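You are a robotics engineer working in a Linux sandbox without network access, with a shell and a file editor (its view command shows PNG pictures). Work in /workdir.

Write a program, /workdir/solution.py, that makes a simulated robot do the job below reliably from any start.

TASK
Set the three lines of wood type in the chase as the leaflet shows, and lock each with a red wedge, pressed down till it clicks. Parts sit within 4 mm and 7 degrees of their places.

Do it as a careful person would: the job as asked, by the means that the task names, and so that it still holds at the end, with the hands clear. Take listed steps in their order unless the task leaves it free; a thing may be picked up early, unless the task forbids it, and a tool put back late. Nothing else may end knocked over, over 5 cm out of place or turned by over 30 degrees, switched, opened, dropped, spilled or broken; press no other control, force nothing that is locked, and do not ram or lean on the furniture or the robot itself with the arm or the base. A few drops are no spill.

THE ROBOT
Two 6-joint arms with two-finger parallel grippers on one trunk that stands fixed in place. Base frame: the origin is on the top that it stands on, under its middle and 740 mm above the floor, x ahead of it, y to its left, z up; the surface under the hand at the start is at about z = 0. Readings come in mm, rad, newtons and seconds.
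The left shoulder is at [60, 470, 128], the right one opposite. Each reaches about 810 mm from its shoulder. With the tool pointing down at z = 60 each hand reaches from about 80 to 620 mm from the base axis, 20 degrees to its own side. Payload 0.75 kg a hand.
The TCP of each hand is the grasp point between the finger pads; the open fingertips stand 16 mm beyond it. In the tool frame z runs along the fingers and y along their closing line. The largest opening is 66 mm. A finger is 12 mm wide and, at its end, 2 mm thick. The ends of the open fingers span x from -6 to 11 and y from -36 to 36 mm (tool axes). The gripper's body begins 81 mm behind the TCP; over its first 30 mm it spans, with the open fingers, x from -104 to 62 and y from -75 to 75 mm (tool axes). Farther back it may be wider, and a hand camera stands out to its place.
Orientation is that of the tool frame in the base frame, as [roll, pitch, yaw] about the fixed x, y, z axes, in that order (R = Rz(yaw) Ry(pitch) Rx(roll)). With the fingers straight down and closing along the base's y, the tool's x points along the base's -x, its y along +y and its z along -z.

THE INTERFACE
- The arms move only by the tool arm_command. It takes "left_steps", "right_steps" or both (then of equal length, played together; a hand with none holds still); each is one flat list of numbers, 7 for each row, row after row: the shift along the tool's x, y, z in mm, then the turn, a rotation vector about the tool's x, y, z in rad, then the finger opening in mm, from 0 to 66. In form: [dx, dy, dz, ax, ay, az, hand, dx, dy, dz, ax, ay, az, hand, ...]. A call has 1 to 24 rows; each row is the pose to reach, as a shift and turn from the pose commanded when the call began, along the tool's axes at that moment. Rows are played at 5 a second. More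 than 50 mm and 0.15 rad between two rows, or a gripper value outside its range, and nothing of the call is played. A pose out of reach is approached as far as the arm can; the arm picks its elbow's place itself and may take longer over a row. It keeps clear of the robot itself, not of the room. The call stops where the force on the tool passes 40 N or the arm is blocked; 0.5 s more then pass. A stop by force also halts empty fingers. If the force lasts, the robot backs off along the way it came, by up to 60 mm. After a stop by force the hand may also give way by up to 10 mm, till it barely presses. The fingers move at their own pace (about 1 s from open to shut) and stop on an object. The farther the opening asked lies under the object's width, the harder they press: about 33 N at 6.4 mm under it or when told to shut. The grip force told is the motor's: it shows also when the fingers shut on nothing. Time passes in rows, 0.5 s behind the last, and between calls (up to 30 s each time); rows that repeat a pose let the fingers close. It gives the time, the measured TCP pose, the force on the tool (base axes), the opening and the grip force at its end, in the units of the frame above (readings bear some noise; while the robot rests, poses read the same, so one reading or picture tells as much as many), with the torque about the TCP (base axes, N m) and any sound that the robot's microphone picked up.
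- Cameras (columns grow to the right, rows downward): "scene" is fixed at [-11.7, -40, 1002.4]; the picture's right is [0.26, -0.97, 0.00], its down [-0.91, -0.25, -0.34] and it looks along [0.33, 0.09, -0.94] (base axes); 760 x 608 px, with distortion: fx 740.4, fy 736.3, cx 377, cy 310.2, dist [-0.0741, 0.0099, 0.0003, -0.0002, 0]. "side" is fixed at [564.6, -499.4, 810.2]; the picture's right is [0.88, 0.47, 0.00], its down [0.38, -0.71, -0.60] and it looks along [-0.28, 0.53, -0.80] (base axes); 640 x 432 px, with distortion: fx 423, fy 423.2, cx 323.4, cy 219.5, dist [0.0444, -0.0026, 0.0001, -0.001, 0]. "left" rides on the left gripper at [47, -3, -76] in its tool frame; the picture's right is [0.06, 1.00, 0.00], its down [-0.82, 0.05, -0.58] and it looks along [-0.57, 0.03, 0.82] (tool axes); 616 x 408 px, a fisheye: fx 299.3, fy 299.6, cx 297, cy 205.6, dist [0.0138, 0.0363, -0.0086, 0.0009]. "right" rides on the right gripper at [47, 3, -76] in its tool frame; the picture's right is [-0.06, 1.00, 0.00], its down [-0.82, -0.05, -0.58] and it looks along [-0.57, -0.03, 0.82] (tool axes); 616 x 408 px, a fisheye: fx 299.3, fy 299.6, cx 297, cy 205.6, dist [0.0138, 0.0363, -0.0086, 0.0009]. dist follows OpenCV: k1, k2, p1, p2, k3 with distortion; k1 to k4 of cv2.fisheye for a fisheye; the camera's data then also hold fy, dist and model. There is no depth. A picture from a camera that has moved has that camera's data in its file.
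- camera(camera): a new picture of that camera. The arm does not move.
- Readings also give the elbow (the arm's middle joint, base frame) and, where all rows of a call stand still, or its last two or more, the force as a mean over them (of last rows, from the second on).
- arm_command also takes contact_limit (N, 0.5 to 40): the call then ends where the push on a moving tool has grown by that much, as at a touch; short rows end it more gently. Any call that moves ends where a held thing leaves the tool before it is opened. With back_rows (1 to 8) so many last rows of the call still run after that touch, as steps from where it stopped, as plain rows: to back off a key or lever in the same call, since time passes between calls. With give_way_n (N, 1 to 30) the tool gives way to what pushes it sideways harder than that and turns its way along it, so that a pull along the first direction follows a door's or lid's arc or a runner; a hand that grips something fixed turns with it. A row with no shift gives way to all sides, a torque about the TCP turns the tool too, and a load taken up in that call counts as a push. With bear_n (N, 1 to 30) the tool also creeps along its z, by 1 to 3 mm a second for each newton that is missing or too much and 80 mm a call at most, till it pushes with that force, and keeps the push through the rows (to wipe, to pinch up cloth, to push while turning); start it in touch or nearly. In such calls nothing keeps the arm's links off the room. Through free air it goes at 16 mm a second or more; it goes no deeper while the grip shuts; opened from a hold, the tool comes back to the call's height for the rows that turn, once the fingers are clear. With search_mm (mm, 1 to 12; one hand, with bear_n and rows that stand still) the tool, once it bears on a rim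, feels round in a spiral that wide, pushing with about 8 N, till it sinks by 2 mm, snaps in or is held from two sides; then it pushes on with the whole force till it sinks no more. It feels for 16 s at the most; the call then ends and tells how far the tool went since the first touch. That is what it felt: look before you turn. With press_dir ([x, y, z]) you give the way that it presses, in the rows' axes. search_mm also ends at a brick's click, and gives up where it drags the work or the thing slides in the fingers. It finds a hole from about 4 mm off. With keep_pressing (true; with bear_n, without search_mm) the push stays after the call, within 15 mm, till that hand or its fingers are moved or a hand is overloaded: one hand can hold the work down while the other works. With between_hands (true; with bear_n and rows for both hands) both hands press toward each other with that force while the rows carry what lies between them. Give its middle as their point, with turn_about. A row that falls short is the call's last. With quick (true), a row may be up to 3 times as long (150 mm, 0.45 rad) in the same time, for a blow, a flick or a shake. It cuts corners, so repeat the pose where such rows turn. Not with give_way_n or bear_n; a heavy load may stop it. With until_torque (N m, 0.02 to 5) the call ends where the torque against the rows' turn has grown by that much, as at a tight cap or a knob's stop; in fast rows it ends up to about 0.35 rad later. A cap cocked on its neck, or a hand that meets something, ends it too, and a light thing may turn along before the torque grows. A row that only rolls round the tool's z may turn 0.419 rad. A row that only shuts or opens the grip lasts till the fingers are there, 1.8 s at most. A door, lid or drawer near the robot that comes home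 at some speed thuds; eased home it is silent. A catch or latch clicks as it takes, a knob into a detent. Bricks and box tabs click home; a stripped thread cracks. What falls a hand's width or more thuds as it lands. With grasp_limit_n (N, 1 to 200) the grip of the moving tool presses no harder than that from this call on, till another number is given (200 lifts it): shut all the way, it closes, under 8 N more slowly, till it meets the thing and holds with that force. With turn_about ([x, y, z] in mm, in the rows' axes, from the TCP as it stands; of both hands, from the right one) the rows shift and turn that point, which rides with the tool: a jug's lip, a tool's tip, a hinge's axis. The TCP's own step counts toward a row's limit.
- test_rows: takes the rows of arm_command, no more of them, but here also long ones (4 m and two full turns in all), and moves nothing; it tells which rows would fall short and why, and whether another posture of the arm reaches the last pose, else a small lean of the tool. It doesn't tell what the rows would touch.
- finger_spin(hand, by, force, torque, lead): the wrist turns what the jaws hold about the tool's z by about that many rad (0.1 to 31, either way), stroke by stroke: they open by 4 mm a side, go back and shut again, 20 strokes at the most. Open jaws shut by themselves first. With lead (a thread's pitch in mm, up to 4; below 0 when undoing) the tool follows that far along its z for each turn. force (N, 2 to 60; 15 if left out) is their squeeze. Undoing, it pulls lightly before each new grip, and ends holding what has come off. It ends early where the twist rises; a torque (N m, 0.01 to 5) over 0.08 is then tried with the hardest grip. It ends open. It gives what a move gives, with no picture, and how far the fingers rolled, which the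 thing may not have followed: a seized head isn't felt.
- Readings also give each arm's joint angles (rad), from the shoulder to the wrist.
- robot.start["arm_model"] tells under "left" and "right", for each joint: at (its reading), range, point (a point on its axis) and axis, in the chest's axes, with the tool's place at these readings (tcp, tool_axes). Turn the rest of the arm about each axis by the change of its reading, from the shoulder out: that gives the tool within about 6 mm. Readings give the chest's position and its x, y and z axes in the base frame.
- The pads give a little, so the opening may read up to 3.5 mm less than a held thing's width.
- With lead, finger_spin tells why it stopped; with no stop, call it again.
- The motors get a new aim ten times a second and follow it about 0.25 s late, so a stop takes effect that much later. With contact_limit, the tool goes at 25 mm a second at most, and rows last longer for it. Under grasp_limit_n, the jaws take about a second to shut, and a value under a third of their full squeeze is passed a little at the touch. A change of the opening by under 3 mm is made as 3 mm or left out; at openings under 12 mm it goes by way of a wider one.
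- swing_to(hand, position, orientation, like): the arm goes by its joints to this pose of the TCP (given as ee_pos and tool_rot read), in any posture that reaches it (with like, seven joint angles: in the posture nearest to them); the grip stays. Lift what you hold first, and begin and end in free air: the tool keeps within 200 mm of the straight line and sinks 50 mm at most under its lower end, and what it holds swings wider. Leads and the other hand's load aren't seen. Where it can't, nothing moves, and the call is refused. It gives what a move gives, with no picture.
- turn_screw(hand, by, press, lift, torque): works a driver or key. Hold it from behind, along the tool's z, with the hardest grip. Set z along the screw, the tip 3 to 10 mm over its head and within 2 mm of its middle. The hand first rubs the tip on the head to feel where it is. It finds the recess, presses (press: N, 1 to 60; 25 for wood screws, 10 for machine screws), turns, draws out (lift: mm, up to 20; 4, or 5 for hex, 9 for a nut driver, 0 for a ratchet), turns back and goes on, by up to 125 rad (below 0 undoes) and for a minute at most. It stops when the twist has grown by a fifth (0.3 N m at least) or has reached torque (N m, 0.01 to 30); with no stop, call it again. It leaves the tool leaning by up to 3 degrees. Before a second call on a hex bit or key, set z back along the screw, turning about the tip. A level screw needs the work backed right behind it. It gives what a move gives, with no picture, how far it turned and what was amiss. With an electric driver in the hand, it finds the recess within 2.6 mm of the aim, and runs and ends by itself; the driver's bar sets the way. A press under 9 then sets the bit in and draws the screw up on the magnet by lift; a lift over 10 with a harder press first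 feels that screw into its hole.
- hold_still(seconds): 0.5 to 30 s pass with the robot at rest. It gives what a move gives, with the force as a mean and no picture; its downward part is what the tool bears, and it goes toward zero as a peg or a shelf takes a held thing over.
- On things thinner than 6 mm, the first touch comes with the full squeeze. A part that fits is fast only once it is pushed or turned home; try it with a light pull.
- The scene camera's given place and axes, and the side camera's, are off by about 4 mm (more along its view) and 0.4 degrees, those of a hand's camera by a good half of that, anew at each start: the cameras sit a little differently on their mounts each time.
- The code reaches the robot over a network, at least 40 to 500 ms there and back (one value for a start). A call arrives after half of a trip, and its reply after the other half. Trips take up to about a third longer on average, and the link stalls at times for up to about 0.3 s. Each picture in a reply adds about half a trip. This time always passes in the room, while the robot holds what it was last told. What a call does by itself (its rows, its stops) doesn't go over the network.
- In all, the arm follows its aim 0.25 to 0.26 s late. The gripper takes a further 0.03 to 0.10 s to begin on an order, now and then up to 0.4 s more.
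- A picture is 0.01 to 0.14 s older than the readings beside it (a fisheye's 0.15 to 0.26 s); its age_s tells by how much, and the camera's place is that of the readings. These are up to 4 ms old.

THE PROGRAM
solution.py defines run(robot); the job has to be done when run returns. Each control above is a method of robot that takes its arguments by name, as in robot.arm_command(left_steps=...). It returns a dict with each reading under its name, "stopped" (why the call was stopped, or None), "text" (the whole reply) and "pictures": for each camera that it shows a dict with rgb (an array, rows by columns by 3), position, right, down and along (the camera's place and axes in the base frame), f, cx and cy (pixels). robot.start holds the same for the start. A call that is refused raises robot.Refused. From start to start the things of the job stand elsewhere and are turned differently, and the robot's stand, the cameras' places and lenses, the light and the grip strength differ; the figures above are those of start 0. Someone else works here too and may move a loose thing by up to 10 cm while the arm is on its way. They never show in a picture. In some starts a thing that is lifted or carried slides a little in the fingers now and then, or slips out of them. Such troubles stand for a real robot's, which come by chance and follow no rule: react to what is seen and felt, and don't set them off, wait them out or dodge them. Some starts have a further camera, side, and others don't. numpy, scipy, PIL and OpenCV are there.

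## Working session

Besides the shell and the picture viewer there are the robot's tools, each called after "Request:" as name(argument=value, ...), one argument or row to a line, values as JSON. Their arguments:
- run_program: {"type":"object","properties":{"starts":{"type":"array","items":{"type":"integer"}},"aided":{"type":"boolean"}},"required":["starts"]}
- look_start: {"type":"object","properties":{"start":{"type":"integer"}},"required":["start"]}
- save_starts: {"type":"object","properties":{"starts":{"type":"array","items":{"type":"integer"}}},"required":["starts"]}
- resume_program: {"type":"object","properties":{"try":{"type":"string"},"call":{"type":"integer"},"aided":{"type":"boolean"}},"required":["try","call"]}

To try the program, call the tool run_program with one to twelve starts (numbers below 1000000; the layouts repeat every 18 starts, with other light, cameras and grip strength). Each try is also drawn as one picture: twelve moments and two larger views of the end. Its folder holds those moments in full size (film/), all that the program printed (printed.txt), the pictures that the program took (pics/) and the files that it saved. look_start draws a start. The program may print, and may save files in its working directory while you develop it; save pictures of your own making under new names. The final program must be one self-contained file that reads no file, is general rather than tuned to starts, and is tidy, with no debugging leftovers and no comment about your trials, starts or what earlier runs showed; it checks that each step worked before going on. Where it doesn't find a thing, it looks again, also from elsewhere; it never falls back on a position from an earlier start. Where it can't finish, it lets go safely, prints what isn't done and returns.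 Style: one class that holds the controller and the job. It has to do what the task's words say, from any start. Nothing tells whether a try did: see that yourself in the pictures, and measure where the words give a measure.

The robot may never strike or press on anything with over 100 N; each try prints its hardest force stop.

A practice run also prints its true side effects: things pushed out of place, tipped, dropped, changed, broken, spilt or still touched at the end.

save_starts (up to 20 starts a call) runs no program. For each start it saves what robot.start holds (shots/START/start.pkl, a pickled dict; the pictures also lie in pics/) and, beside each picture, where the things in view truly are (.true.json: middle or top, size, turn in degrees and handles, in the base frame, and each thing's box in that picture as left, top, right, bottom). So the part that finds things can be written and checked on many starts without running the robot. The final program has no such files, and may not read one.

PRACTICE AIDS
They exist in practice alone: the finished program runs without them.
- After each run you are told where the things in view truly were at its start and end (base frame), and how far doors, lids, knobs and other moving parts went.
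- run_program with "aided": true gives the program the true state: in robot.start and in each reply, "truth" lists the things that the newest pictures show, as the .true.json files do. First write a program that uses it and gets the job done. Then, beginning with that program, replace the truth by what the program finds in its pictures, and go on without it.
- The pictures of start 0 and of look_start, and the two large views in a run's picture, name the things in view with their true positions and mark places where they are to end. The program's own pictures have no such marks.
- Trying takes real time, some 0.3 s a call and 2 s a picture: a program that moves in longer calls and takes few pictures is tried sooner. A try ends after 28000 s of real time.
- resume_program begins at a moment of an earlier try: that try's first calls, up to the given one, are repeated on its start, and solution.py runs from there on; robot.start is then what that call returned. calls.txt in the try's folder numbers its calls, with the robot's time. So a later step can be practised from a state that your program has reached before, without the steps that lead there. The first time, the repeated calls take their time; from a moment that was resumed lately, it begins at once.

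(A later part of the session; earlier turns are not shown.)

```bash
cd /workdir && sed -n 1,480p parts/b_class.py
```

```text
class Typesetter:
    """The controller and the job. A step that fails raises RuntimeError and is then planned anew."""

    SLACK = np.array([0.7, 0.7, 0.7, 0.004, 0.004, 0.004])      # what an arm's error model leaves over
    LOOSE = np.array([1.0, 1.0, 0.0, 0.0, 0.0, 0.02])           # a part sliding on its support
    IN_HAND = np.array([1.5, 0.3, 1.5, 0.015, 0.05, 0.015])
    SQUEEZE = 22.0

    def __init__(self, robot):
        self.robot = robot
        self.state, self.cov = np.zeros(0), np.zeros((0, 0))
        self.parts, self.lost_at, self.spots, self.chase = [], [], [], None
        self.fixed_cameras = {
            name: self.add_body(make_view(picture).stated, (4, 4, 6, 0.008, 0.008, 0.008))
            for name, picture in robot.start["pictures"].items() if name in ("scene", "side")}
        self.arms = [self.add_arm("right", -1), self.add_arm("left", 1)]
        self.slots = self.lay_out_slots()

    @staticmethod
    def lay_out_slots():
        letters, wedges = [], []
        for number, line in enumerate(LINES):
            end, before, y = HALF_LENGTH, None, PITCH * (1 - number)
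            for kind in line + ("wedge",):
                width, _, height = size_of(kind)
                x = (end - HALF_LENGTH) / 2 if kind == "wedge" else end - width / 2
                before = Record(kind=kind, line=number + 1, before=before, part=None, done=False,
                                frame=shift(x, y, FLOOR + height / 2))
                (wedges if kind == "wedge" else letters).append(before)
                end -= width
        return letters + wedges

    # ------------------------------------------------------------------------------------ the filter

    def add_body(self, base, sigma, parent=None, **more):
        """Adds a frame whose pose on its parent is base, but for errors that the filter estimates."""
        index = len(self.state) + np.arange(len(sigma))
        self.state = np.r_[self.state, np.zeros(len(sigma))]
        self.cov = block_diag(self.cov, np.diag(np.square(sigma)))
        return Record(base=base, index=index, parent=parent, **more)

    def add_arm(self, name, side):
        start = self.robot.start
        shoulder = shift(*np.add(start["chest position"], start["arm_model"][name]["point"][1]))
        read = self.read_pose(start, name)
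        q = inverse(inv(shoulder) @ read)
        stand = self.add_body(shoulder, (4, 4, 4, 0.004, 0.004, 0.004))
        links = self.add_body(None, [0.03] * 3 + [0.05] * 3 + [0.01] * 6 + [0.004] * 3, stand, q=q)
        flange = self.add_body(EYE, (1, 1, 1, 0.02, 0.02, 0.02), links)
        tool = self.add_body(EYE, self.SLACK, flange)
        camera = self.add_body(inv(read) @ make_view(start["pictures"][name]).stated,
                               (1.5, 1.5, 2.2, 0.005, 0.005, 0.005), tool)
        return Record(name=name, side=side, stand=stand, links=links, tool=tool, camera=camera, aim=q, held=None,
                      opening=WIDE, width=start[name + "_gripper_width"], parked=False, finger_looks=0)

    def add_part(self, kind, frame):
        part = self.add_body(frame, (8, 8, 3, 0.004, 0.004, 0.1), kind=kind, seen=1, missed=0, sighted=True,
                             tracked=kind != "wedge", levelled=False, outlines=[])
        self.parts.append(part)
        return part

    def forget(self, part):
        self.parts = [other for other in self.parts if other is not part]
        if part.seen > 1:
            self.lost_at.append(self.place(part)[:3, 3])
        for slot in self.slots:
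            if slot.part is part:
                slot.part, slot.done = None, False

    def restart(self, body, parent, frame, sigma):
        """Gives a body a new parent and a fresh estimate; frame is its pose in the room."""
        body.parent, body.base = parent, inv(self.place(parent)) @ frame
        self.state[body.index] = self.cov[body.index] = self.cov[:, body.index] = 0
        self.cov[body.index, body.index] = np.square(sigma)

    def loosen(self, body, sigma):
        """Widens a body's uncertainty; sigma is taken along the axes that the body has when upright."""
        turn = self.place(body)[:3, :3].T @ spin(Z, heading(self.place(body)))[:3, :3]
        spread = block_diag(turn, turn) * sigma
        self.cov[np.ix_(body.index, body.index)] += spread @ spread.T

    @staticmethod
    def on_parent(body, errors):
        if body.base is None:
            return forward(body.q + joint_errors(body.q) @ errors)
        return body.base @ nudge(errors)

    def place(self, body, state=None):
        if body is None:
            return EYE
        state = self.state if state is None else state
        return self.place(body.parent, state) @ self.on_parent(body, state[body.index])

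    def between(self, origin, body, state=None):
        return inv(self.place(origin, state)) @ self.place(body, state)

    def sensitivity(self, body, state, known):
        """How a body moves in the room with each of the estimated errors."""
        if body is None:
            return np.zeros((6, len(state)))
        if id(body) not in known:
            errors = state[body.index]
            back = inv(self.on_parent(body, errors))
            moves = np.array([back @ self.on_parent(body, errors + step) for step in 1e-6 * np.eye(len(errors))])
            own = 1e6 * moves[:, [0, 1, 2, 2, 0, 1], [3, 3, 3, 1, 2, 0]].T
            known[id(body)] = self.sensitivity(body.parent, state, known).copy()
            known[id(body)][:, body.index] += adjoint(self.place(body, state)) @ own
        return known[id(body)]

    def motion(self, camera, body, state, known):
        """How a body moves before a camera, along its own axes, with each of the estimated errors."""
        return adjoint(inv(self.place(body, state))) @ (self.sensitivity(body, state, known)
                                                        - self.sensitivity(camera, state, known))

    def evidence(self, view, frame, sight):
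        """What a sight tells of its body's pose: an information matrix and its pull on that pose."""
        def seen_at(moved):
            return sight.weights @ (project(view, moved, sight.points) - sight.pixels).ravel()

        misfit = seen_at(frame)
        slopes = np.array([seen_at(frame @ nudge(step)) - misfit for step in 1e-5 * np.eye(6)]) * 1e5
        trusted = slopes / (1 + (misfit / sight.outlier) ** 2)
        information = trusted @ slopes.T
        limit = inv(np.eye(6) + information * np.square((0.08, 0.08, 0.2, 0.002, 0.002, 0.001)))
        return limit @ information, -limit @ trusted @ misfit

    def fuse(self, view, camera, sights, state):
        """An iterated Kalman update, begun at state. A part that is far from where it was is taken as moved."""
        for _ in range(3):
            known, prior = {}, self.cov.copy()
            information, pull = np.zeros_like(prior), np.zeros(len(state))
            for sight in sights:
                motion = self.motion(camera, sight.body, state, known)
                own, own_pull = self.evidence(view, self.between(camera, sight.body, state), sight)
                own_pull += own @ motion @ (state - self.state)
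                spread = own + own @ motion @ self.cov @ motion.T @ own + 1e-6 * np.eye(6)
                if hasattr(sight.body, "kind") and own_pull @ np.linalg.solve(spread, own_pull) > 40:
                    moved = (4, 4, 0, 0, 0, 0.05) if sight.body is self.chase else (5, 5, 3, 0.1, 0.1, 0.1)
                    prior[sight.body.index, sight.body.index] += np.square(moved)
                information += motion.T @ own @ motion
                pull += motion.T @ own_pull
            cov = np.linalg.solve(np.eye(len(state)) + prior @ information, prior)
            state = self.state + cov @ pull
        return state, (cov + cov.T) / 2

    def settle_levels(self):
        """A part whose height is known well enough stands either on the table or on a board."""
        for part in self.parts:
            if part.parent is None and part.tracked and not part.levelled:
                frame = self.place(part)
                row = np.zeros(len(self.state))
                row[part.index[:3]] = part.base[Z, :3]
                bottom, variance = underside(part.kind, frame), row @ self.cov @ row
                error = self.level_under(part.kind, frame) - bottom
                if variance < 1.1 ** 2 and abs(error) < 1.8:
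                    gain = self.cov @ row / (variance + 0.3 ** 2)
                    self.state, self.cov = self.state + gain * error, self.cov - np.outer(gain, row @ self.cov)
                    part.levelled = True

    @staticmethod
    def level_under(kind, frame):
        return BOARD if underside(kind, frame) > BOARD / 2 else 0.0

    # ------------------------------------------------------------------------------------ seeing

    def hidden(self, camera, body, points, state):
        """Which points of a body lie behind other parts."""
        eye, ends = self.place(camera, state)[:3, 3], apply(self.place(body, state), points)
        result = np.zeros(len(points), bool)
        for part in self.parts:
            if part is not body:
                back = inv(self.place(part, state))
                start = apply(back, eye)
                rays, half = apply(back, ends) - start + 1e-9, size_of(part.kind) / 2 + (1, 1, 0)
                half[Z] -= 0 if part.kind == "wedge" else 1.2
                cuts = np.array([(-half - start) / rays, (half - start) / rays])
                enter, leave = cuts.min(0).max(1), cuts.max(0).min(1)
                result |= (enter < leave) & (enter < 1) & (leave > 0)
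        return result

    def in_plain_view(self, view, camera, part, state):
        frame = self.between(camera, part, state)
        points = np.array(list(itertools.product((-1, 0, 1), (-1, 0, 1), (0,)))) * (size_of(part.kind) / 2 - 4)
        if part.kind != "wedge":
            points[:, Z] = FACE
            if not self.faces_camera(view, frame @ shift(0, 0, FACE)):
                return False
        return (frame[Z, 3] > 0 and norm(frame[:3, 3]) < 330 and not is_blind(view, project(view, frame, points)).any()
                and not self.hidden(camera, part, points, state).any())

    @staticmethod
    def faces_camera(view, face):
        return -unit(face[:3, 3]) @ face[:3, Z] > 0.45 and pixels_per_mm(view, face) > 0.8

    def edge_sight(self, view, camera, body, edges, reach, state):
        if len(edges) < 4:
            return None
        found, pixels, normals = find_edges(view, self.between(camera, body, state), edges, reach)
        if body is not camera.parent:
            found &= ~self.hidden(camera, body, edges[:, :3], state)
        if found.sum() < 4:
            return None
        return Record(body=body, points=edges[found, :3], pixels=pixels[found], outlier=reach / 2,
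                      weights=block_diag(*normals[found]) / 0.5)

    def glyph_sight(self, view, part, face, reach):
        """Finds a block's face near that pose before the camera."""
        angles = (-0.24, -0.12, 0, 0.12, 0.24) if reach > 4 else (0,)
        score, _, face = search_glyphs(view, face, (part.kind,), reach, angles)[0]
        sight = align_glyph(view, face, part.kind) if score > 0.5 else None
        if sight is None or sight.score < 0.8:
            return None
        return Record(body=part, outlier=np.inf, **vars(sight))

    def agreement(self, view, camera, sight):
        """How many of a sight's edge points lie on the estimated edges."""
        if sight is None:
            return 0
        pixels = project(view, self.between(camera, sight.body), sight.points)
        return int((abs(sight.weights @ (pixels - sight.pixels).ravel()) < 2.5).sum())

    def observe(self, view, camera, arm=None, state=None):
        """Updates the filter with everything that a picture shows, looking ever nearer to the estimate."""
        bodies = self.parts + [self.chase]
        known, doubts = {}, {}
        for body in bodies:
            motion = self.motion(camera, body, self.state, known)
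            sigma = np.sqrt(np.diag(motion @ self.cov @ motion.T))
            doubts[id(body)] = 3 * np.hypot(sigma[:3].max(), sigma[5] * (70 if body is self.chase else 10))
        state, cov, sights = self.state if state is None else state, self.cov, {}
        for stage in range(4):
            for body in bodies:
                frame, doubt = self.between(camera, body, state), doubts[id(body)]
                reach = max(3, int(min(doubt * view.focal[0] / norm(frame[:3, 3]) + 4, 16) / 1.8 ** stage))
                if body is self.chase:
                    edges = chase_edges(inv(frame)[:3, 3])
                    near = arm is None or norm(frame[:3, 3]) < 300
                    sights[id(body)] = self.edge_sight(view, camera, body, edges, reach, state) if near else None
                elif not (arm and body.tracked and self.in_plain_view(view, camera, body, state)):
                    continue
                elif body.kind == "wedge":
                    edges = wedge_edges(view, frame)
                    if body.parent is self.chase:
                        edges = edges[apply(self.between(self.chase, body, state), edges[:, :3])[:, Z] > WALL + 1]
                    sights[id(body)] = self.edge_sight(view, camera, body, edges, reach, state)
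                elif stage < 2 and not sights.get(id(body)):
                    sights[id(body)] = self.glyph_sight(view, body, frame @ shift(0, 0, FACE), int(min(doubt + 3, 18)))
            state, cov = self.fuse(view, camera, [sight for sight in sights.values() if sight], state)
        self.state, self.cov = state, cov
        self.chase.sighted = self.agreement(view, camera, sights[id(self.chase)]) >= 25
        for part in self.parts:
            sight = sights.get(id(part))
            part.sighted = self.agreement(view, camera, sight) >= 8 if part.kind == "wedge" else sight is not None
            part.expected = arm is not None and self.in_plain_view(view, camera, part, state)

    def measure_fingers(self, view, arm):
        """The fingertips show how the camera sits on the hand."""
        state, edges = self.state, finger_edges(arm.width)
        for reach in (4, 3) if arm.finger_looks else (18, 9, 5, 3):
            sight = self.edge_sight(view, arm.camera, arm.tool, edges, reach, state)
            if sight is None:
                return
            state, cov = self.fuse(view, arm.camera, [sight], state)
        before, self.state = self.state, state
        if self.agreement(view, arm.camera, sight) >= 32:
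            self.cov = cov
            arm.finger_looks += 1
        else:
            self.state = before

    def align_with_chase(self, view, camera, reach, angles):
        """Finds the chase round its expected pose, and gives an estimate that agrees with that, or None."""
        score, frame = search_chase(view, self.between(camera, self.chase) @ shift(0, 0, 8), reach, angles)
        if score < 0.55:
            return None
        points = np.array([(60, 0, 0), (-60, 0, 0), (0, 60, 0), (0, -60, 0)])
        sight = Record(body=self.chase, points=points + (0, 0, 8), pixels=project(view, frame, points),
                       weights=np.eye(8) / 4, outlier=np.inf)
        return self.fuse(view, camera, [sight], self.state)[0]

    def look(self, arm, find_chase=False):
        """Takes a picture with a hand's camera and brings the map up to date."""
        view = make_view(self.robot.camera(camera=arm.name)["pictures"][arm.name])
        self.note_pose(arm, view.stated @ inv(arm.camera.base))
        if arm.finger_looks < 4 and not arm.held:
            self.measure_fingers(view, arm)
        mask_fingers(view, self.between(arm.camera, arm.tool), arm.width)
        guess = self.align_with_chase(view, arm.camera, 64, np.arange(-0.28, 0.3, 0.04)) if find_chase else None
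        self.observe(view, arm.camera, arm, guess)
        if arm.calibrated:
            self.find_wedges(view, arm.camera)
            self.tally()
            self.find_blocks(view, arm.camera)
            self.settle_levels()
        return view

    def tally(self):
        """Drops the loose parts that are no longer where they were."""
        for part in self.parts:
            if part.sighted:
                part.seen, part.missed = part.seen + 1, 0
            elif part.expected and part.parent is None:
                part.missed += 1
                if part.missed >= min(part.seen, 2):
                    self.forget(part)

    def is_known(self, camera, point):
        """Whether the line of sight to a point at the height of the faces runs into a part on the map."""
        ray = point - self.place(camera)[:3, 3]
        return self.hidden(camera, None, [point - 11 * ray / ray[Z]], self.state)[0]

    def is_in_chase(self, point, margin=0):
        return (abs(apply(inv(self.place(self.chase)), point)[:2]) < np.add(OUTER, margin)).all()

    @staticmethod
    def is_in_work_area(point):
        return 60 < point[X] < (LEAFLET_FOOT + 25 if abs(point[Y]) < LEAFLET_HALF else 620) and abs(point[Y]) < 580

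    def read_block(self, view, face):
        """Tells which face lies near that pose before the camera: its kind and pose, or None."""
        matches = search_glyphs(view, face, GLYPHS, 8, np.arange(36) * np.pi / 18)[:3]
        matches = [(align_glyph(view, face, kind).score, kind, face) for score, kind, face in matches if score > 0.6]
        score, kind, face = max(matches, key=lambda match: match[0], default=(0, None, None))
        return (kind, face) if score > 0.84 else None

    def find_blocks(self, view, camera):
        eye, sights = self.place(camera), []
        plane = shift(eye[X, 3], eye[Y, 3], BOARD + size_of("E")[Z] / 2 + FACE - 1)
        for spot in apply(plane, dark_spots(view, inv(eye) @ plane, 2.8 * (eye[Z, 3] - plane[Z, 3]))):
            face = inv(eye) @ shift(*spot)
            if (not self.is_in_work_area(spot) or self.is_known(camera, spot) or self.is_in_chase(spot)
                    or unit(eye[:3, 3] - spot)[Z] < 0.62):
                continue
            match = self.read_block(view, face)
            if match is None or self.is_known(camera, (eye @ match[1])[:3, 3]):
                continue
            part = self.add_part(match[0], eye @ match[1] @ shift(0, 0, -FACE))
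            sight = self.in_plain_view(view, camera, part, self.state) and self.glyph_sight(view, part, match[1], 2)
            if sight:
                sights.append(sight)
            else:
                self.forget(part)
        self.state, self.cov = self.fuse(view, camera, sights, self.state)

    def find_wedges(self, view, camera):
        eye = self.place(camera)
        for outline in red_outlines(view):
            middle = unproject(view, eye, [outline.middle], BOARD + 8)[0]
            distance = norm(middle - eye[:3, 3])
            wedges = [part for part in self.parts if part.kind == "wedge"]
            if (not 380 < outline.area * (distance / view.focal[0]) ** 2 < 1400 or distance > 330
                    or not self.is_in_work_area(middle) or self.is_in_chase(middle)):
                continue
            pixels = [project(view, self.between(camera, wedge), (0, 0, 0)) for wedge in wedges]
            wedge = next((wedge for wedge, pixel in zip(wedges, pixels)
                          if norm(pixel - outline.middle) < 0.8 * np.sqrt(outline.area)), None)
            if wedge is None:
                rim = unproject(view, eye, outline.pixels, BOARD + 8)[:, :2]
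                long_axis = np.linalg.svd(rim - rim.mean(0), full_matrices=False)[2][0]
                fits = fit_wedge([(view, eye, outline.pixels)], middle, np.arctan2(-long_axis[X], long_axis[Y]))
                if fits[0][0] > 1.5:
                    continue
                wedge = self.add_part("wedge", fits[0][1])
                wedge.seen = 0
            wedge.sighted |= not wedge.tracked
            wedge.outlines = wedge.outlines[-3:] + [(view, eye, outline.pixels)]

    # ------------------------------------------------------------------------------------ moving

    @staticmethod
    def read_pose(reply, name):
        return pose(Rotation.from_euler("xyz", reply[name + "_tool_rot"]).as_matrix(), reply[name + "_ee_pos"])

    def note_pose(self, arm, read):
        """Takes over a read pose. The farther the arm has gone, the less its old slack tells."""
        q = inverse(inv(arm.stand.base) @ read)
        kept, index = np.exp(-norm(q - arm.links.q) / 0.4 - 0.02), arm.tool.index
        arm.links.q = q
        self.state[index] *= kept
        self.cov[index] *= kept
        self.cov[:, index] *= kept
        self.cov[index, index] += (1 - kept ** 2) * self.SLACK ** 2

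    def solver(self, arm):
        """A function that gives the joint readings at which the tool truly has a pose."""
        before, after = inv(self.place(arm.stand)), inv(self.between(arm.links, arm.tool))
        errors = self.state[arm.links.index]

        def joints(tool, least_bend=0.2):
            q = inverse(before @ tool @ after, least_bend)
            return q - joint_errors(q - errors[:6]) @ errors
        return joints

    def command(self, arm, rows, **options):
        reply = self.robot.arm_command(**{arm.name + "_steps": np.ravel(rows).tolist()}, **options)
        self.note_pose(arm, self.read_pose(reply, arm.name))
        arm.width, arm.parked = reply[arm.name + "_gripper_width"], False
        if reply["stopped"]:
            arm.aim = arm.links.q + friction(arm.links.q)[0]
        if arm.held and arm.width < self.SQUEEZE + 2:
            part, arm.held = arm.held, None
            self.forget(part)
            raise RuntimeError(f"the {part.kind} slipped out of the fingers")
        return reply

    def drive(self, arm, path, touching=False):
        """Plays a path of joint angles, with each joint's command ahead of it by that joint's friction."""
        last, aims = arm.links.q, [arm.aim]
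        sag, band = friction(last)
        lead = np.clip((arm.aim - last - sag) / band, -1, 1)
        for q in path:
            sag, band = friction(q)
            lead, last = np.clip(lead + (q - last) / 0.0012, -1, 1), q
            aim = q + sag + lead * band
            step = twist_of(inv(forward(aims[-1])) @ forward(aim))
            count = int(max(norm(step[:3]) / 45, norm(step[3:]) / 0.135, abs(aim - aims[-1]).max() / 0.2)) + 1
            aims += list(np.linspace(aims[-1], aim, count + 1)[1:])
        aims = aims[1:] + aims[-1:]
        for chunk in np.array_split(aims, (len(aims) + 23) // 24):
            back, arm.aim = inv(forward(arm.aim)), chunk[-1]
            reply = self.command(arm, [np.r_[twist_of(back @ forward(aim)), arm.opening] for aim in chunk])
            if reply["stopped"] or not touching and abs(arm.links.q - chunk[-1]).max() > 0.15:
                arm.aim = arm.links.q + friction(arm.links.q)[0]
                raise RuntimeError(f"the {arm.name} arm was held up: {reply['stopped']}")
        if not touching:
            arm.aim = arm.links.q + sag + lead * band

    def straight(self, arm, poses, step):
        """Joint angles along straight lines through these poses of the tool."""
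        joints, path = self.solver(arm), []
        for start, end in zip(poses, poses[1:]):
            twist = twist_of(inv(start) @ end)
            count = int(max(norm(twist[:3]), 250 * norm(twist[3:])) / step) + 1
            path += [joints(start @ nudge(twist * (i + 1) / count)) for i in range(count)]
        return path

    def move(self, arm, *goals, step=7, touching=False):
        self.drive(arm, self.straight(arm, (self.place(arm.tool),) + goals, step), touching)

    def tip_error(self, arm, goal):
        return apply(goal, (0, 0, TIP + 6)) - apply(self.place(arm.tool), (0, 0, TIP + 6))

    def correct(self, arm, goal, sideways=0.7, height=1.5):
        """Moves again and again till the tool is that near to the goal."""
        for _ in range(4):
            error = self.tip_error(arm, goal)
            if norm(error[:2]) < sideways and abs(error[Z]) < height:
                return
            self.move(arm, goal)

    def lowest(self, arm, tool):
        """The height of the lowest point of the fingertips and what they hold."""
        tips = apply(tool, np.r_[TIP_CORNERS + (0, 35, 0), TIP_CORNERS - (0, 35, 0)])[:, Z].min()
        return min(tips, underside(arm.held.kind, tool @ self.between(arm.tool, arm.held))) if arm.held else tips

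    def travel(self, arm, goal, opening=None):
        """Goes up, across in joint space by the clearest of several arcs, and down to the goal."""
        for other in self.arms:
            if other is not arm and not other.parked and not arm.parking:
                self.park(other)
        start, joints = self.place(arm.tool), self.solver(arm)
        above = [raised(tool, max(SKYLINE + 28 - self.lowest(arm, tool), 8)) for tool in (start, goal)]
        ends = [joints(tool, 0.3) for tool in above]
        shares = np.linspace(0, 1, int(abs(ends[1] - ends[0]).max() / 0.12) + 5)
        shares = (shares + (1 - np.cos(np.pi * shares)) / 2)[:, None] / 2
        before, after = self.place(arm.stand), self.between(arm.links, arm.tool)

        def arc(bow):
            return ends[0] + shares * (ends[1] - ends[0]) + np.sin(np.pi * shares) * (0, bow[0], bow[1], 0, 0, 0)

        def risk(bow):
            tools = [before @ forward(q + joint_errors(q) @ self.state[arm.links.index]) @ after for q in arc(bow)]
            return 10 * norm(bow) + sum(max(room_depth(tool) + 15, 0) + 3 * max(SKYLINE + 22 - self.lowest(arm, tool), 0)
                                        for tool in tools[1:-1])

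        bow = min(((0, 0), (-0.05, 0), (-0.12, 0.05), (-0.25, 0.15), (-0.25, 0.3), (-0.45, 0.4), (0, -0.1)), key=risk)
        rise = self.straight(arm, (start, above[0]), 14)
        if opening is not None and opening != arm.opening and self.lowest(arm, start) < SKYLINE + 3:
            self.drive(arm, rise)
```

```bash
cd /workdir && sed -n 480,930p parts/b_class.py
```

```text
            self.drive(arm, rise)
            rise = []
        arm.opening = arm.opening if opening is None else opening
        self.drive(arm, rise + list(arc(bow)[1:]) + self.straight(arm, (above[1], goal), 7))

    def park(self, arm):
        arm.parking = True
        self.travel(arm, shift(200, 430 * arm.side, 250) @ spin(Y, np.pi), None if arm.held else WIDE)
        arm.parked, arm.parking = True, False

    def set_fingers(self, arm, opening):
        arm.opening = opening
        for _ in range(3):
            self.command(arm, [[0] * 6 + [opening]] * 2)
            if opening <= self.SQUEEZE or arm.width > opening - 1.5:
                return
        raise RuntimeError(f"the {arm.name} fingers did not open")

    def relax(self, arm):
        """Takes the push off the arm, so that it stays where it is when the fingers open."""
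        q = arm.links.q
        sag, band = friction(q)
        aim = q + sag + np.clip(arm.aim - q - sag, -0.7 * band, 0.7 * band)
        step = twist_of(inv(forward(arm.aim)) @ forward(aim))
        count, arm.aim = int(max(norm(step[:3]) / 20, norm(step[3:]) / 0.1)) + 1, aim
        self.command(arm, [np.r_[step * (i + 1) / count, arm.opening] for i in range(count)])

    # ------------------------------------------------------------------------------------ planning

    @staticmethod
    def effort(joints, tool, rise=0):
        """How awkward a pose of the tool is; infinite where it, or the pose that far above it, is out of reach."""
        margins = np.array([np.minimum(q - JOINT_LOW, JOINT_HIGH - q) for q in (joints(tool), joints(raised(tool, rise)))])
        if margins.min() < 0:
            return np.inf
        lean = np.arccos(np.clip(-tool[Z, Z], -1, 1))
        return (4 * lean ** 2 + 0.5 * max(-tool[Z, X], 0) + 0.5 * np.square(np.maximum(1 - margins.min(0) / 0.25, 0)).sum()
                + 0.2 * max(room_depth(tool) + 6, 0))

    def view_from(self, arm, point, distance, yaws=np.arange(12) * np.pi / 6, slant=0.2):
        """Brings a hand's camera to that distance from a point. Tells whether the arm can do so."""
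        ahead = arm.camera.base[:3, 3] + distance * np.array([-np.sin(slant), 0, np.cos(slant)])
        joints = self.solver(arm)
        tools = [flat(*point, yaw) @ spin(Y, np.pi + lean) @ shift(*-ahead)
                 for yaw in yaws for lean in (0, -0.25, 0.25, -0.5)]
        costs = [self.effort(joints, tool) + 0.3 * abs(joints(tool) - arm.links.q).max()
                 if self.lowest(arm, tool) > SKYLINE + 10 else np.inf for tool in tools]
        if min(costs) > 6:
            return False
        self.travel(arm, tools[int(np.argmin(costs))], WIDE)
        return True

    def obstacles(self, part):
        """Points along the top edges of the other parts and of the chase."""
        square = np.array([(x, y, 0) for x in np.linspace(-1, 1, 7) for y in np.linspace(-1, 1, 7)])
        clouds = [apply(self.place(self.chase), square * (*OUTER, 0) + (0, 0, WALL))]
        for other in self.parts:
            if other is not part:
                frame = self.place(other)
                upright = flat(*frame[:2, 3], apply(frame, corners_of(other.kind))[:, Z].max() - 1.5, heading(frame))
                clouds.append(apply(upright, square * (abs(inv(upright)[:3, :3] @ frame[:3, :3]) @ size_of(other.kind) / 2)))
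        return np.concatenate(clouds)

    @staticmethod
    def fit_fingers(tool, obstacles):
        """The opening at which the hand best keeps clear of the obstacles, and how far it still intrudes."""
        points = apply(inv(tool), obstacles)
        depths = {opening: max(hand_depth(points, opening).max() + 1.5, 0) for opening in (42, 39, 36)}
        opening = min(depths, key=lambda opening: depths[opening] - 0.25 * opening)
        return opening, depths[opening]

    def floor_at(self, kind, frame):
        """How low the fingertips may go beside a part."""
        return WALL + 2.4 if self.is_in_chase(frame[:3, 3]) else underside(kind, frame) + 3

    def grips(self, kind, start, goal):
        """Poses of the tool on a part, closing along its y axis, that suit both where it is and where it goes."""
        rolls = [np.arctan2(-frame[Z, X], frame[Z, Z]) for frame in (start, goal)]
        turn = (rolls[1] - rolls[0] + np.pi) % (2 * np.pi) - np.pi
        if abs(turn) > 2:
            return
        leans = np.radians((-5, 0, 5)) - turn / 2 if abs(turn) > 1 else np.radians((0, -10, 10, -20, 20, -30, 30))
        floors = [self.floor_at(kind, frame) for frame in (start, goal)]
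        centre, depth = (0, 0, 4), 6
        if kind == "wedge":
            centre, depth = ((-1.5, 0, 5), 4) if floors[1] > WALL else ((0, 0, 1), 4)
        for lean, flip in itertools.product(leans, (0, np.pi)):
            grip = shift(*centre) @ spin(Y, -lean - rolls[0]) @ spin(Z, flip) @ spin(Y, np.pi) @ shift(-PAD, 0, depth - TIP)
            back = max((floor - apply(frame @ grip, TIP_CORNERS)[:, Z].min()) / -(frame @ grip)[Z, Z]
                       for frame, floor in zip((start, goal), floors))
            yield grip @ shift(0, 0, -max(back, 0))

    def best_carry(self, kind, start, goal, solvers, obstacles):
        """The easiest way to take a part from start to goal in one grip, or None."""
        best = None
        for grip in self.grips(kind, start, goal):
            for arm, joints in zip(self.arms, solvers):
                cost = self.effort(joints, start @ grip, 36)
                cost += self.effort(joints, goal @ grip, 38) if cost < np.inf else 0
                if cost < (best.cost if best else np.inf):
                    cost += 0.3 * sum(self.fit_fingers(frame @ grip, obstacles)[1] for frame in (start, goal))
                    if best is None or cost < best.cost:
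                        best = Record(cost=cost, arm=arm, grip=grip, goal=goal)
        return best

    def plan(self, part, slot):
        """The first carry of the easiest route to a slot, straight or by way of a free spot, or None."""
        kind, start = part.kind, self.place(part)
        solvers, obstacles = [self.solver(arm) for arm in self.arms], self.obstacles(part)

        def onward(frame, targets):
            carries = [(self.best_carry(kind, frame, goal, solvers, obstacles), rest) for goal, rest in targets]
            carries = [Record(**vars(carry), total=carry.cost + 2.5 + rest) for carry, rest in carries if carry]
            return min(carries, key=lambda carry: carry.total, default=None)

        goal = self.place(self.chase) @ slot.frame
        goals = [(goal, 0), (goal @ spin(Z, np.pi), 0)] if kind in ("flower", "wedge") else [(goal, 0)]
        direct = onward(start, goals) if start[Z, Z] > 0.7 else None
        if direct and direct.total < 5.5:
            return Record(**vars(direct), slot=slot)
        upright, lying = [], []
        for spot, yaw in itertools.product(self.free_spots(part), np.arange(8) * np.pi / 4):
            frame = resting(kind, flat(*spot, yaw), spot[Z])
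            carry = onward(frame, goals)
            upright += [(frame, carry.total)] if carry else []
        if start[Z, Z] < 0.7:
            for (frame, rest), side in itertools.product(upright, (-1, 1)):
                rolled = resting(kind, frame @ spin(Y, side * np.pi / 2), underside(kind, frame))
                if start[Z, Z] < -0.7 or rolled[Z, X] * start[Z, X] > 0:
                    carry = onward(rolled, [(frame, rest)])
                    lying += [(rolled, carry.total)] if carry else []
        relay = onward(start, upright + lying)
        if direct and (relay is None or direct.total < relay.total):
            return Record(**vars(direct), slot=slot)
        return relay and Record(**vars(relay), slot=None)

    def map_free_spots(self, view, camera):
        """Notes the places where the picture shows bare table or bare board."""
        grid = raster(400, 640, 0.25) + (280, 0, BOARD / 2)
        pixels = project(view, inv(self.place(camera)), grid)
        colours = np.log(sample(cv2.GaussianBlur(view.image, (0, 0), 2), pixels) + 10)
        tint = colours[..., 0] - colours[..., 2]
        disc = cv2.getStructuringElement(cv2.MORPH_ELLIPSE, (17, 17))
        bare = ((cv2.morphologyEx(tint, cv2.MORPH_GRADIENT, disc) < 0.2)
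                & (cv2.morphologyEx(colours[..., 1], cv2.MORPH_GRADIENT, disc) < 0.4)
                & (cv2.dilate(is_blind(view, pixels).astype(np.uint8), disc) == 0))
        green = colours[..., 1] > colours[..., 0] + 0.1
        self.spots = [np.r_[point[:2], 0] for point in grid[bare & green]]

    def free_spots(self, part):
        """A few well spread spots clear of everything but that part, those in reach of both arms first."""
        others = np.array([self.place(other)[:2, 3] for other in self.parts if other is not part] + [(0, 0)])
        chosen = []
        for spot in sorted(self.spots, key=lambda spot: np.hypot(spot[X] - 60, abs(spot[Y]) + 470) - 0.3 * spot[X]):
            if (len(chosen) < 6 and all(norm(spot - other) > 50 for other in chosen) and norm(spot) > 125
                    and norm(others - spot[:2], axis=1).min() > 60 and not self.is_in_chase(spot, 42)):
                chosen.append(spot)
        return chosen

    # ------------------------------------------------------------------------------------ handling

    def pick(self, arm, part, grip):
        """Looks at a part from just above, takes it, and lifts it."""
        for attempt in range(4):
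            goal = self.place(part) @ grip
            hover = raised(goal, SKYLINE + 12 - self.lowest(arm, goal))
            if self.effort(self.solver(arm), goal, 30) == np.inf:
                raise RuntimeError(f"the {part.kind} is out of reach")
            opening = self.fit_fingers(goal, self.obstacles(part))[0]
            if attempt == 0:
                self.travel(arm, hover, opening)
            else:
                arm.opening = opening
                self.move(arm, hover)
            self.loosen(part, 2 * self.LOOSE)
            self.confirm(arm, part, self.look(arm))
            goal = self.place(part) @ grip
            if norm(self.tip_error(arm, goal)[:2]) < 4 and abs(twist_of(inv(goal) @ self.place(arm.tool))[5]) < 0.12:
                break
        else:
            raise RuntimeError(f"the hand did not come over the {part.kind}")
        self.move(arm, raised(goal, 14), raised(goal, 1))
        if self.tip_error(arm, goal)[Z] < -6:
            raise RuntimeError(f"a finger met something beside the {part.kind}")
        self.correct(arm, goal, 1.8, 1.2)
        self.set_fingers(arm, self.SQUEEZE)
        if not -5 < arm.width - size_of(part.kind)[Y] < 1.5:
            self.set_fingers(arm, opening)
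            self.loosen(part, 5 * self.LOOSE)
            raise RuntimeError(f"the fingers missed the {part.kind}")
        held = self.between(arm.tool, part)
        square = Rotation.align_vectors([(0, np.sign(held[Y, Y]), 0)], [held[:3, Y]])[0].as_matrix()
        self.restart(part, arm.tool, self.place(arm.tool) @ pose(square @ held[:3, :3], held[:3, 3] * (1, 0, 1)),
                     self.IN_HAND)
        arm.held = part

    def confirm(self, arm, part, view):
        """Makes sure that a close picture shows the part, and that it is what it was taken for."""
        good = part.sighted
        if good and part.kind != "wedge":
            face = self.between(arm.camera, part) @ shift(0, 0, FACE)
            kind, read = self.read_block(view, face) or (None, face)
            good = kind == part.kind and (kind == "flower" or read[:3, X] @ face[:3, X] > 0.8)
        if not good:
            self.forget(part)
            self.find_blocks(view, arm.camera)
            raise RuntimeError(f"the {part.kind} is not where it was")

    def tool_for(self, arm, frame):
        """The pose of the tool that brings what it holds to that pose."""
        return frame @ self.between(arm.held, arm.tool)

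    def look_in_hand(self, arm, doubt):
        self.cov[arm.held.index, arm.held.index] += np.square(doubt * self.IN_HAND)
        self.look(arm)

    def let_go(self, arm, parent, level, sigma):
        """Opens the fingers, rises, and looks at how the part has come to rest."""
        part = arm.held
        self.relax(arm)
        frame, arm.held = self.place(part), None
        self.restart(part, parent, resting(part.kind, frame, level), sigma)
        part.levelled, part.outlines = False, []
        self.set_fingers(arm, 38)
        tool = self.place(arm.tool)
        self.move(arm, raised(tool, SKYLINE + 12 - self.lowest(arm, tool)))
        self.look(arm)

    def put_down(self, arm, goal):
        """Stands the held part on a free spot."""
        part, level = arm.held, underside(arm.held.kind, goal)
        self.travel(arm, self.tool_for(arm, raised(goal, SKYLINE + 8 - level)))
        self.look_in_hand(arm, 1)
        self.move(arm, self.tool_for(arm, raised(goal, 5)))
        self.move(arm, self.tool_for(arm, raised(goal, -2.5)), step=3, touching=True)
        self.let_go(arm, None, level, (2, 2, 0.3, 0.01, 0.01, 0.05))
        if not part.sighted:
            self.forget(part)
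            raise RuntimeError(f"the {part.kind} did not stay where it was put")

    def free_end(self, slot):
        """Where along its channel the type set before a slot ends."""
        if slot.before is None:
            return HALF_LENGTH
        return self.between(self.chase, slot.before.part)[X, 3] - size_of(slot.before.kind)[X] / 2

    def insert(self, arm, slot, goal):
        """Lowers the held part into its channel a little short of the slot, and slides it home."""
        part, wedge = arm.held, slot.kind == "wedge"
        turned = spin(Z, 0 if goal[:3, X] @ self.place(self.chase)[:3, X] > 0 else np.pi)

        def tool_at(back, height):
            return self.tool_for(arm, self.place(self.chase) @ shift(-back, 0, height) @ slot.frame @ turned)

        def short():
            if wedge:
                return slot.frame[X, 3] - (self.free_end(slot) - HALF_LENGTH) / 2
            return max(slot.frame[X, 3] + size_of(slot.kind)[X] / 2 - self.free_end(slot), 0) + 3.5

        self.travel(arm, tool_at(short(), SKYLINE + 4))
        self.loosen(self.chase, 0.3 * self.LOOSE)
        self.look_in_hand(arm, 1)
        if not self.chase.sighted:
            self.loosen(self.chase, 10 * self.LOOSE)
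            self.look(arm, find_chase=True)
        self.correct(arm, tool_at(short(), SKYLINE - 2), 2, 8)
        ready = SKYLINE - 2 if wedge else WALL - FLOOR + 4
        self.move(arm, tool_at(short(), ready))
        self.look_in_hand(arm, 0.2)
        self.correct(arm, tool_at(short(), ready))
        self.move(arm, tool_at(short(), 8 if wedge else 0.5), step=3.5, touching=True)
        if not wedge:
            self.move(arm, tool_at(-1.5, -0.5), step=2, touching=True)
        slot.part = part
        self.loosen(self.chase, self.LOOSE)
        for other in self.slots:
            if other.line == slot.line and other.part and other is not slot:
                self.loosen(other.part, np.array([0.7, 0.2, 0, 0, 0, 0.01]))
        level = max(underside(part.kind, self.place(part)), FLOOR) if wedge else FLOOR
        self.let_go(arm, self.chase, level, (2, 1, 1.5, 0.02, 0.02, 0.03))

    def sits_well(self, slot):
        """Whether the last picture shows a slot's part in its place."""
        offset = inv(slot.frame) @ self.between(self.chase, slot.part)
        if slot.kind in ("flower", "wedge") and offset[X, X] < 0:
            offset = offset @ spin(Z, np.pi)
        return slot.part.sighted and (abs(twist_of(offset)) < (2.5, 2, 2.5, 0.1, 0.1, 0.1)).all()

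    # ------------------------------------------------------------------------------------ the job

    def find_chase(self):
        """Looks for the chase with each fixed camera in turn."""
        for name, camera in list(self.fixed_cameras.items()) * 2:
            view = make_view(self.robot.camera(camera=name)["pictures"][name])
            plane = inv(self.place(camera)) @ shift(300, 0, 8)
            score, frame = search_chase(view, plane, 180, np.arange(90) * np.pi / 45)
            if score > 0.6:
                self.chase = self.add_body(raised(self.place(camera) @ frame, -8), (6, 6, 0, 0, 0, 0.05), kind="chase")
                self.observe(view, camera)
                self.map_free_spots(view, camera)
                return
        raise RuntimeError("the chase was not found")

    def calibrate(self, arm):
        """Looks at the chase in several postures, which shows the errors of the arm's readings."""
        middle = self.place(self.chase)[:3, 3]
        ahead = np.arctan2(*(middle - arm.stand.base[:3, 3])[[Y, X]])
        good = 0
        for distance, turn in ((230, 0), (190, 0.9), (170, 2.2), (170, -0.9), (170, -2.2), (220, 1.5), (220, -1.5)):
            if good < 5 and self.view_from(arm, middle, distance, ahead + turn + np.array([-0.3, 0, 0.3]), 0.27):
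                self.look(arm, find_chase=good < 3)
                good += self.chase.sighted
        if good < 2:
            raise RuntimeError(f"the {arm.name} camera does not find the chase")
        arm.calibrated = True

    def survey(self, arm, offset=0, yaws=np.array([0, -0.4, 0.4])):
        """Looks over the table on an arm's side."""
        rows = np.arange(190, 540, 80) + offset
        for x, y in [(x, 140) for x in rows] + [(x, 370) for x in rows[::-1]]:
            if self.view_from(arm, (x, (y + offset) * arm.side, SKYLINE), 230, yaws):
                self.look(arm)

    def loose(self, kind):
        return [part for part in self.parts if part.kind == kind and part.parent is None]

    def nearest_arm(self, point):
        return min(self.arms, key=lambda arm: norm(point - arm.stand.base[:3, 3]))

    def search(self, kind):
        """Looks for a part where things were lost, and then all over the table."""
        while self.lost_at and not self.loose(kind):
            point = np.r_[self.lost_at.pop()[:2], SKYLINE]
            for x, y in ((0, 0), (70, 0), (-70, 0), (0, 80), (0, -80)):
                arm = self.nearest_arm(point + (x, y, 0))
                if not self.loose(kind) and self.view_from(arm, point + (x, y, 0), 220):
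                    self.look(arm)
        for offset, arm in itertools.product((-40, 20), self.arms):
            if not self.loose(kind):
                self.survey(arm, offset, -arm.side * np.array([1.6, 1.2, 0.8]) if offset < 0 else np.array([0, -0.4, 0.4]))

    def inspect(self, wedge):
        """Looks at a wedge from its ends and sides till it is plain which way up it is."""
        wedge.outlines, wedge.tracked = [], False
        for turn in (0.5, 0, 1.5, 1, 0.25, 1.25):
            frame = self.place(wedge)
            arm, yaw = self.nearest_arm(frame[:3, 3]), heading(frame) + turn * np.pi
            if not self.view_from(arm, frame[:3, 3], 165, yaw + np.array([0, -0.25, 0.25]), 0.55):
                continue
            self.look(arm)
            if not any(part is wedge for part in self.parts):
                break
            if wedge.outlines:
                fits = fit_wedge(wedge.outlines, frame[:3, 3], heading(frame))
                best = fits[0][1]
                rival = next((misfit for misfit, other in fits if other[:3, Z] @ best[:3, Z] < 0.5), np.inf)
                self.restart(wedge, None, best, np.array([2, 2, 2, 0.01, 0.01, 0.01]))
                self.loosen(wedge, 2 * self.LOOSE)
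                if len(wedge.outlines) > 1 and rival > 1.6 * fits[0][0]:
                    wedge.tracked = True
                    return
        self.forget(wedge)
        raise RuntimeError("a wedge could not be made out")

    def advance(self, slot):
        """Carries a part one step nearer to sitting in a slot."""
        if slot.part is None and not self.loose(slot.kind):
            self.search(slot.kind)
        parts = [slot.part] if slot.part else self.loose(slot.kind)
        if not parts:
            raise RuntimeError(f"no {slot.kind} was found")
        if slot.kind == "wedge" and not slot.part:
            goal = (self.place(self.chase) @ slot.frame)[:3, 3]
            parts = [min(parts, key=lambda part: (not part.tracked, part.seen < 2, norm(self.place(part)[:3, 3] - goal)))]
            if not parts[0].tracked:
                self.inspect(parts[0])
        plans = [(self.plan(part, slot), part) for part in parts]
        plan, part = min(plans, key=lambda pair: pair[0].total if pair[0] else np.inf)
        if plan is None:
            raise RuntimeError(f"no arm can take the {slot.kind} to its place")
        self.pick(plan.arm, part, plan.grip)
        slot.part = None
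        if plan.slot is None:
            self.put_down(plan.arm, plan.goal)
        else:
            self.insert(plan.arm, slot, plan.goal)
            if slot.kind == "wedge":
                self.press(plan.arm, slot)
            slot.done = self.sits_well(slot)

    def press(self, arm, slot):
        """Presses a wedge down with the shut fingers."""
        wedge = slot.part
        frame = self.place(wedge)
        top = flat(*apply(frame, (0, 0, WEDGE[Z] / 2)), heading(self.place(self.chase)))
        joints = self.solver(arm)
        goal = min((top @ spin(Y, lean) @ spin(Z, flip) @ spin(Y, np.pi) @ shift(-PAD, 0, -TIP)
                    for lean in (0, -0.15, 0.15, -0.3, 0.3) for flip in (0, np.pi)),
                   key=lambda tool: self.effort(joints, tool, 15) + abs(joints(tool) - arm.links.q).max())
        self.set_fingers(arm, 12)
        self.move(arm, raised(goal, 5))
        self.correct(arm, raised(goal, 3), 1.2, 2)
        for depth in (5, 10, 15, 20, 30, 40):
            self.move(arm, raised(goal, -depth), step=4, touching=True)
        self.move(arm, raised(goal, 15))
        self.set_fingers(arm, 42)
        self.loosen(wedge, np.array([1, 0.3, 4, 0.02, 0.05, 0.02]))
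        self.look(arm)

    def fill(self, slot):
        trouble = "it did not come to sit in its place"
        for _ in range(8):
            try:
                self.advance(slot)
            except RuntimeError as error:
                trouble = error
                self.recover()
            if slot.done:
                return
        raise RuntimeError(f"the {slot.kind} of line {slot.line} could not be set: {trouble}")

    def recover(self):
        pass

    def run(self):
        for arm in self.arms:
            arm.calibrated = False
            arm.parking = False
        try:
            for arm in self.arms:
                self.park(arm)
            self.find_chase()
            for arm in self.arms:
                self.look(arm)
                self.calibrate(arm)
                self.survey(arm)
            for slot in self.slots:
                self.fill(slot)
        except (RuntimeError, self.robot.Refused) as error:
            print("Stopped:", error)
        for arm in self.arms:
            if not arm.parked:
                self.park(arm)
        for slot in self.slots:
            if not slot.done:
                print(f"Not done: the {slot.kind} of line {slot.line}.")


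def run(robot):
    Typesetter(robot).run()
```

```bash
cd /workdir && cat parts/z_dev.py replay.py ed.py pics.py mk.sh
```

```text
# ================================ development wrapper ================================
import pickle as _pk, time as _tm, traceback as _tb
np.set_printoptions(precision=1, suppress=True, linewidth=220)
DEV = Record(log=[], truth=None, t=0, n=0, job=None, stop_after=99, verbose=True, snaps=[])
class _Rec:
    def __init__(s, robot):
        s.r = robot; s.start = robot.start; s.Refused = robot.Refused; s.keep('start', {}, robot.start)
    def keep(s, name, k, r):
        c = dict(r); c['pictures'] = {n: {a: b for a, b in p.items() if a != 'rgb'} for n, p in (r.get('pictures') or {}).items()}
        DEV.log.append((name, k, c)); DEV.n = len(DEV.log) - 1
        if r.get('truth'): DEV.truth = r['truth']
        DEV.t = r.get('time', DEV.t)
        if name == 'arm_command':
            DEV.last = r
            extra = [l for l in r['text'].split('\n') if not l.startswith(('left_', 'right_', 'time', 'chest', 'left joints', 'right joints'))]
            if r['stopped'] or extra: say('   !!', r['stopped'], extra)
    def __getattr__(s, name):
        def f(**k):
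            r = getattr(s.r, name)(**k); s.keep(name, k, r); return r
        return f
def say(*a):
    print('[%d %.0fs]' % (DEV.n, DEV.t), *a)
def _deg(t): return np.r_[t[:3], np.degrees(t[3:])]
def _wrap(name, before=None, after=None):
    f = getattr(Typesetter, name)
    def g(self, *a, **k):
        if before: before(self, *a, **k)
        try: r = f(self, *a, **k)
        except RuntimeError as e:
            if not getattr(e, 'told', 0): say('   XX', name, e); e.told = 1
            raise
        if after: after(self, r, *a, **k)
        return r
    setattr(Typesetter, name, g)
def _truth(job):
    if not DEV.truth: return
    ch = [t for t in DEV.truth if 'chase' in t['name']]
    if not ch: return
    G = flat(*ch[0]['centre'][:2], 0, np.radians(ch[0]['yaw'])) @ inv(job.place(job.chase)); out = []
    for p in job.parts:
        F = G @ job.place(p); ts = [t for t in DEV.truth if (' %s ' % p.kind.lower()) in ' ' + t['name'] and norm(F[:3, 3] - t['centre']) < 25]
        out.append('%s%s%s' % (p.kind, (np.r_[F[:3, 3] - ts[0]['centre'], (np.degrees(heading(F)) - ts[0]['yaw'] + 90) % 180 - 90]) if ts else '@' + str(F[:3, 3].round()), '%d%s' % (p.seen, 'L' * p.levelled)))
    say('map', ' '.join(out))
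def _after_move(self, r, arm, *goals, **k):
    if DEV.verbose: say('    move', 'T' * k.get('touching', 0), 'err', -self.tip_error(arm, goals[-1]), 'F', np.array(DEV.last[arm.name + '_ft_force']), 'w', arm.width)
def _before_look(self, arm, **k):
    DEV.pre = (self.place(arm.tool), self.between(arm.tool, self.chase), self.between(arm.tool, arm.held) if arm.held else None)
def _after_look(self, view, arm, **k):
    if not DEV.verbose: return
    d = _deg(twist_of(DEV.pre[1] @ self.between(self.chase, arm.tool)))
    say('    look', arm.name[0], 'chase' * self.chase.sighted, ''.join(p.kind[0] for p in self.parts if p.sighted), 'miss:' + ''.join(p.kind[0] for p in self.parts if getattr(p, 'expected', 0) and not p.sighted), 'dtool', d,
        ('hand', _deg(twist_of(inv(DEV.pre[2]) @ self.between(arm.tool, arm.held)))) if arm.held else '')
def _after_insert(self, r, arm, slot, goal):
    o = inv(slot.frame) @ self.between(self.chase, slot.part)
    if o[0, 0] < 0: o = o @ spin(Z, np.pi)
    say('  placed', slot.kind, _deg(twist_of(o)), slot.part.sighted, 'chase', self.place(self.chase)[:2, 3], round(np.degrees(heading(self.place(self.chase))), 1))
def _before_fill(self, slot):
    if sum(s.done for s in self.slots) >= DEV.stop_after: raise RuntimeError('dev stop')
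    say('FILL', slot.line, slot.kind)
def _lean(F): return round(np.degrees(np.arccos(min(1, -F[2, 2]))))
_wrap('move', after=_after_move); _wrap('look', _before_look, _after_look); _wrap('insert', after=_after_insert)
_wrap('fill', _before_fill); _wrap('advance'); _wrap('survey', after=lambda s, r, *a, **k: _truth(s))
_wrap('travel', after=lambda s, r, arm, goal, *a: DEV.verbose and say('    travel', arm.name[0], goal[:3, 3].round(), 'err', -s.tip_error(arm, goal)))
_wrap('pick', lambda s, arm, part, grip: say('  pick', arm.name, part.kind, s.place(part)[:3, 3].round(), 'up %.1f' % s.place(part)[2, 2], 'lean', _lean(s.place(part) @ grip)),
      lambda s, r, arm, part, grip: say('  held w', arm.width, _deg(twist_of(inv(grip) @ s.between(part, arm.tool)))))
_wrap('put_down', lambda s, arm, goal: say('  put_down', goal[:3, 3].round(), 'up %.1f' % goal[2, 2], 'lean', _lean(s.tool_for(arm, goal))))
_wrap('search', lambda s, kind: say('  search', kind))
_wrap('forget', lambda s, p: p.seen > 1 and say('   forget', p.kind, s.place(p)[:3, 3].round()))
_wrap('inspect', after=lambda s, r, w: say('  inspected', s.place(w)[:3, 3], 'z', s.place(w)[:3, 2], len(w.outlines)))
_wrap('calibrate', after=lambda s, r, arm: say('calibrated', arm.name, 'fingers', arm.finger_looks, 'mount', s.state[arm.camera.index][:3], 'off', s.state[arm.links.index][:6] * 1e3))
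def run(robot):
    t0 = _tm.process_time()
    try:
        DEV.job = Typesetter(_Rec(robot)); DEV.job.run()
    except Exception:
        print(_tb.format_exc())
    if DEV.job and DEV.job.chase: _truth(DEV.job)
    say('END done', sum(s.done for s in DEV.job.slots), 'cpu %.0f' % (_tm.process_time() - t0))
    if type(robot).__name__ not in ('Fake', 'F'): _pk.dump(DEV.log, open('log.pkl', 'wb'))
"""python3 replay.py RUN [own] : replays a logged run through solution.py (own: the run's own copy)"""
import sys, pickle, glob, cv2, numpy as np, importlib.util
class Done(BaseException): pass
def picfiles(d):
    calls=[int(l.split()[0]) for l in open(d+'/calls.txt') if l.split()[-1]=='camera']
    fs=sorted((f for f in glob.glob(d+'/pics/*.png') if '/000_' not in f),key=lambda f:int(f.split('/')[-1].split('_')[0]))
    return dict(zip(calls,fs))
class Fake:
    replay=1
    class Refused(Exception): pass
    def __init__(s,run,until=None):
        s.dir=glob.glob(f'/workdir/runs/{run}*')[0]; s.L=pickle.load(open(s.dir+'/log.pkl','rb')); s.i=0; s.files=picfiles(s.dir); s.start=s.get(0); s.until=until
    def get(s,i):
        r=dict(s.L[i][2]); r['pictures']={n:dict(p,rgb=cv2.imread(s.files[i] if i else f'{s.dir}/pics/000_{n}.png')[...,::-1].copy()) for n,p in r['pictures'].items()}
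        return r
    def __getattr__(s,name):
        def f(**k):
            s.i+=1
            if s.i>=len(s.L) or (s.until and s.i>s.until): raise Done('end')
            if s.L[s.i][0]!=name or set(k)!=set(s.L[s.i][1]): raise Done(f'diverged at {s.i}: {name} vs {s.L[s.i][0]}')
            return s.get(s.i)
        return f
def load(path):
    sp=importlib.util.spec_from_file_location('sol',path); m=importlib.util.module_from_spec(sp); sp.loader.exec_module(m); return m
def play(run,until=None,own=True,quiet=True,prep=None):
    f=Fake(run,until); m=load(f.dir+'/solution.py' if own else '/workdir/solution.py')
    if quiet: m.say=lambda *a:None
    if prep: prep(m)
    try: m.run(f)
    except Done as e: print(e)
    return m,m.DEV.job,f
if __name__=='__main__':
    play(sys.argv[1],own=len(sys.argv)>2,quiet=False)
def rep(path,*pairs):
    s=open(path).read()
    for a,b in zip(pairs[::2],pairs[1::2]):
        assert s.count(a)==1,(s.count(a),a); s=s.replace(a,b)
    open(path,'w').write(s)
A='/workdir/parts/a_head.py'; B='/workdir/parts/b_class.py'; D='/workdir/parts/z_dev.py'
def fn(path,name,new):
    """replace a function or method by name"""
    import re
    L=open(path).read().split('\n'); i=next(k for k,l in enumerate(L) if re.match(r'\s*def %s\('%name,l)); ind=len(L[i])-len(L[i].lstrip()); j=i+1
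    while j<len(L) and (not L[j].strip() or len(L[j])-len(L[j].lstrip())>ind): j+=1
    while not L[j-1].strip(): j-=1
    if L[i-1].strip().startswith('@'): i-=1
    L[i:j]=new.strip('\n').split('\n') if new.strip() else []
    if not new.strip():
        while i<len(L) and not L[i].strip(): del L[i]
    open(path,'w').write('\n'.join(L))
import sys,glob
from replay import picfiles
from mont import mont
d=glob.glob(f'/workdir/runs/{sys.argv[1]}*')[0]; F=picfiles(d); a=sys.argv[2:]
ids=[i for i in F if int(a[0].split('-')[0])<=i<=int(a[0].split('-')[1])] if '-' in a[0] else [int(x) for x in a]
import cv2
ims=[]
for i in ids:
    im=cv2.imread(F[i]); im=im[:300] if 'scene' not in F[i] else im; cv2.putText(im,str(i),(5,20),0,.7,(0,255,255),2); ims.append(im)
mont(ims,min(3,len(ims)),'/workdir/tmp/a.png'); print(ids)
#!/bin/sh
# usage: mk.sh [extra python line]
cd /workdir; cat parts/a_head.py parts/b_class.py > src.py; cat src.py parts/z_dev.py > solution.py; echo "$1" >> solution.py; python3 -m py_compile solution.py
```

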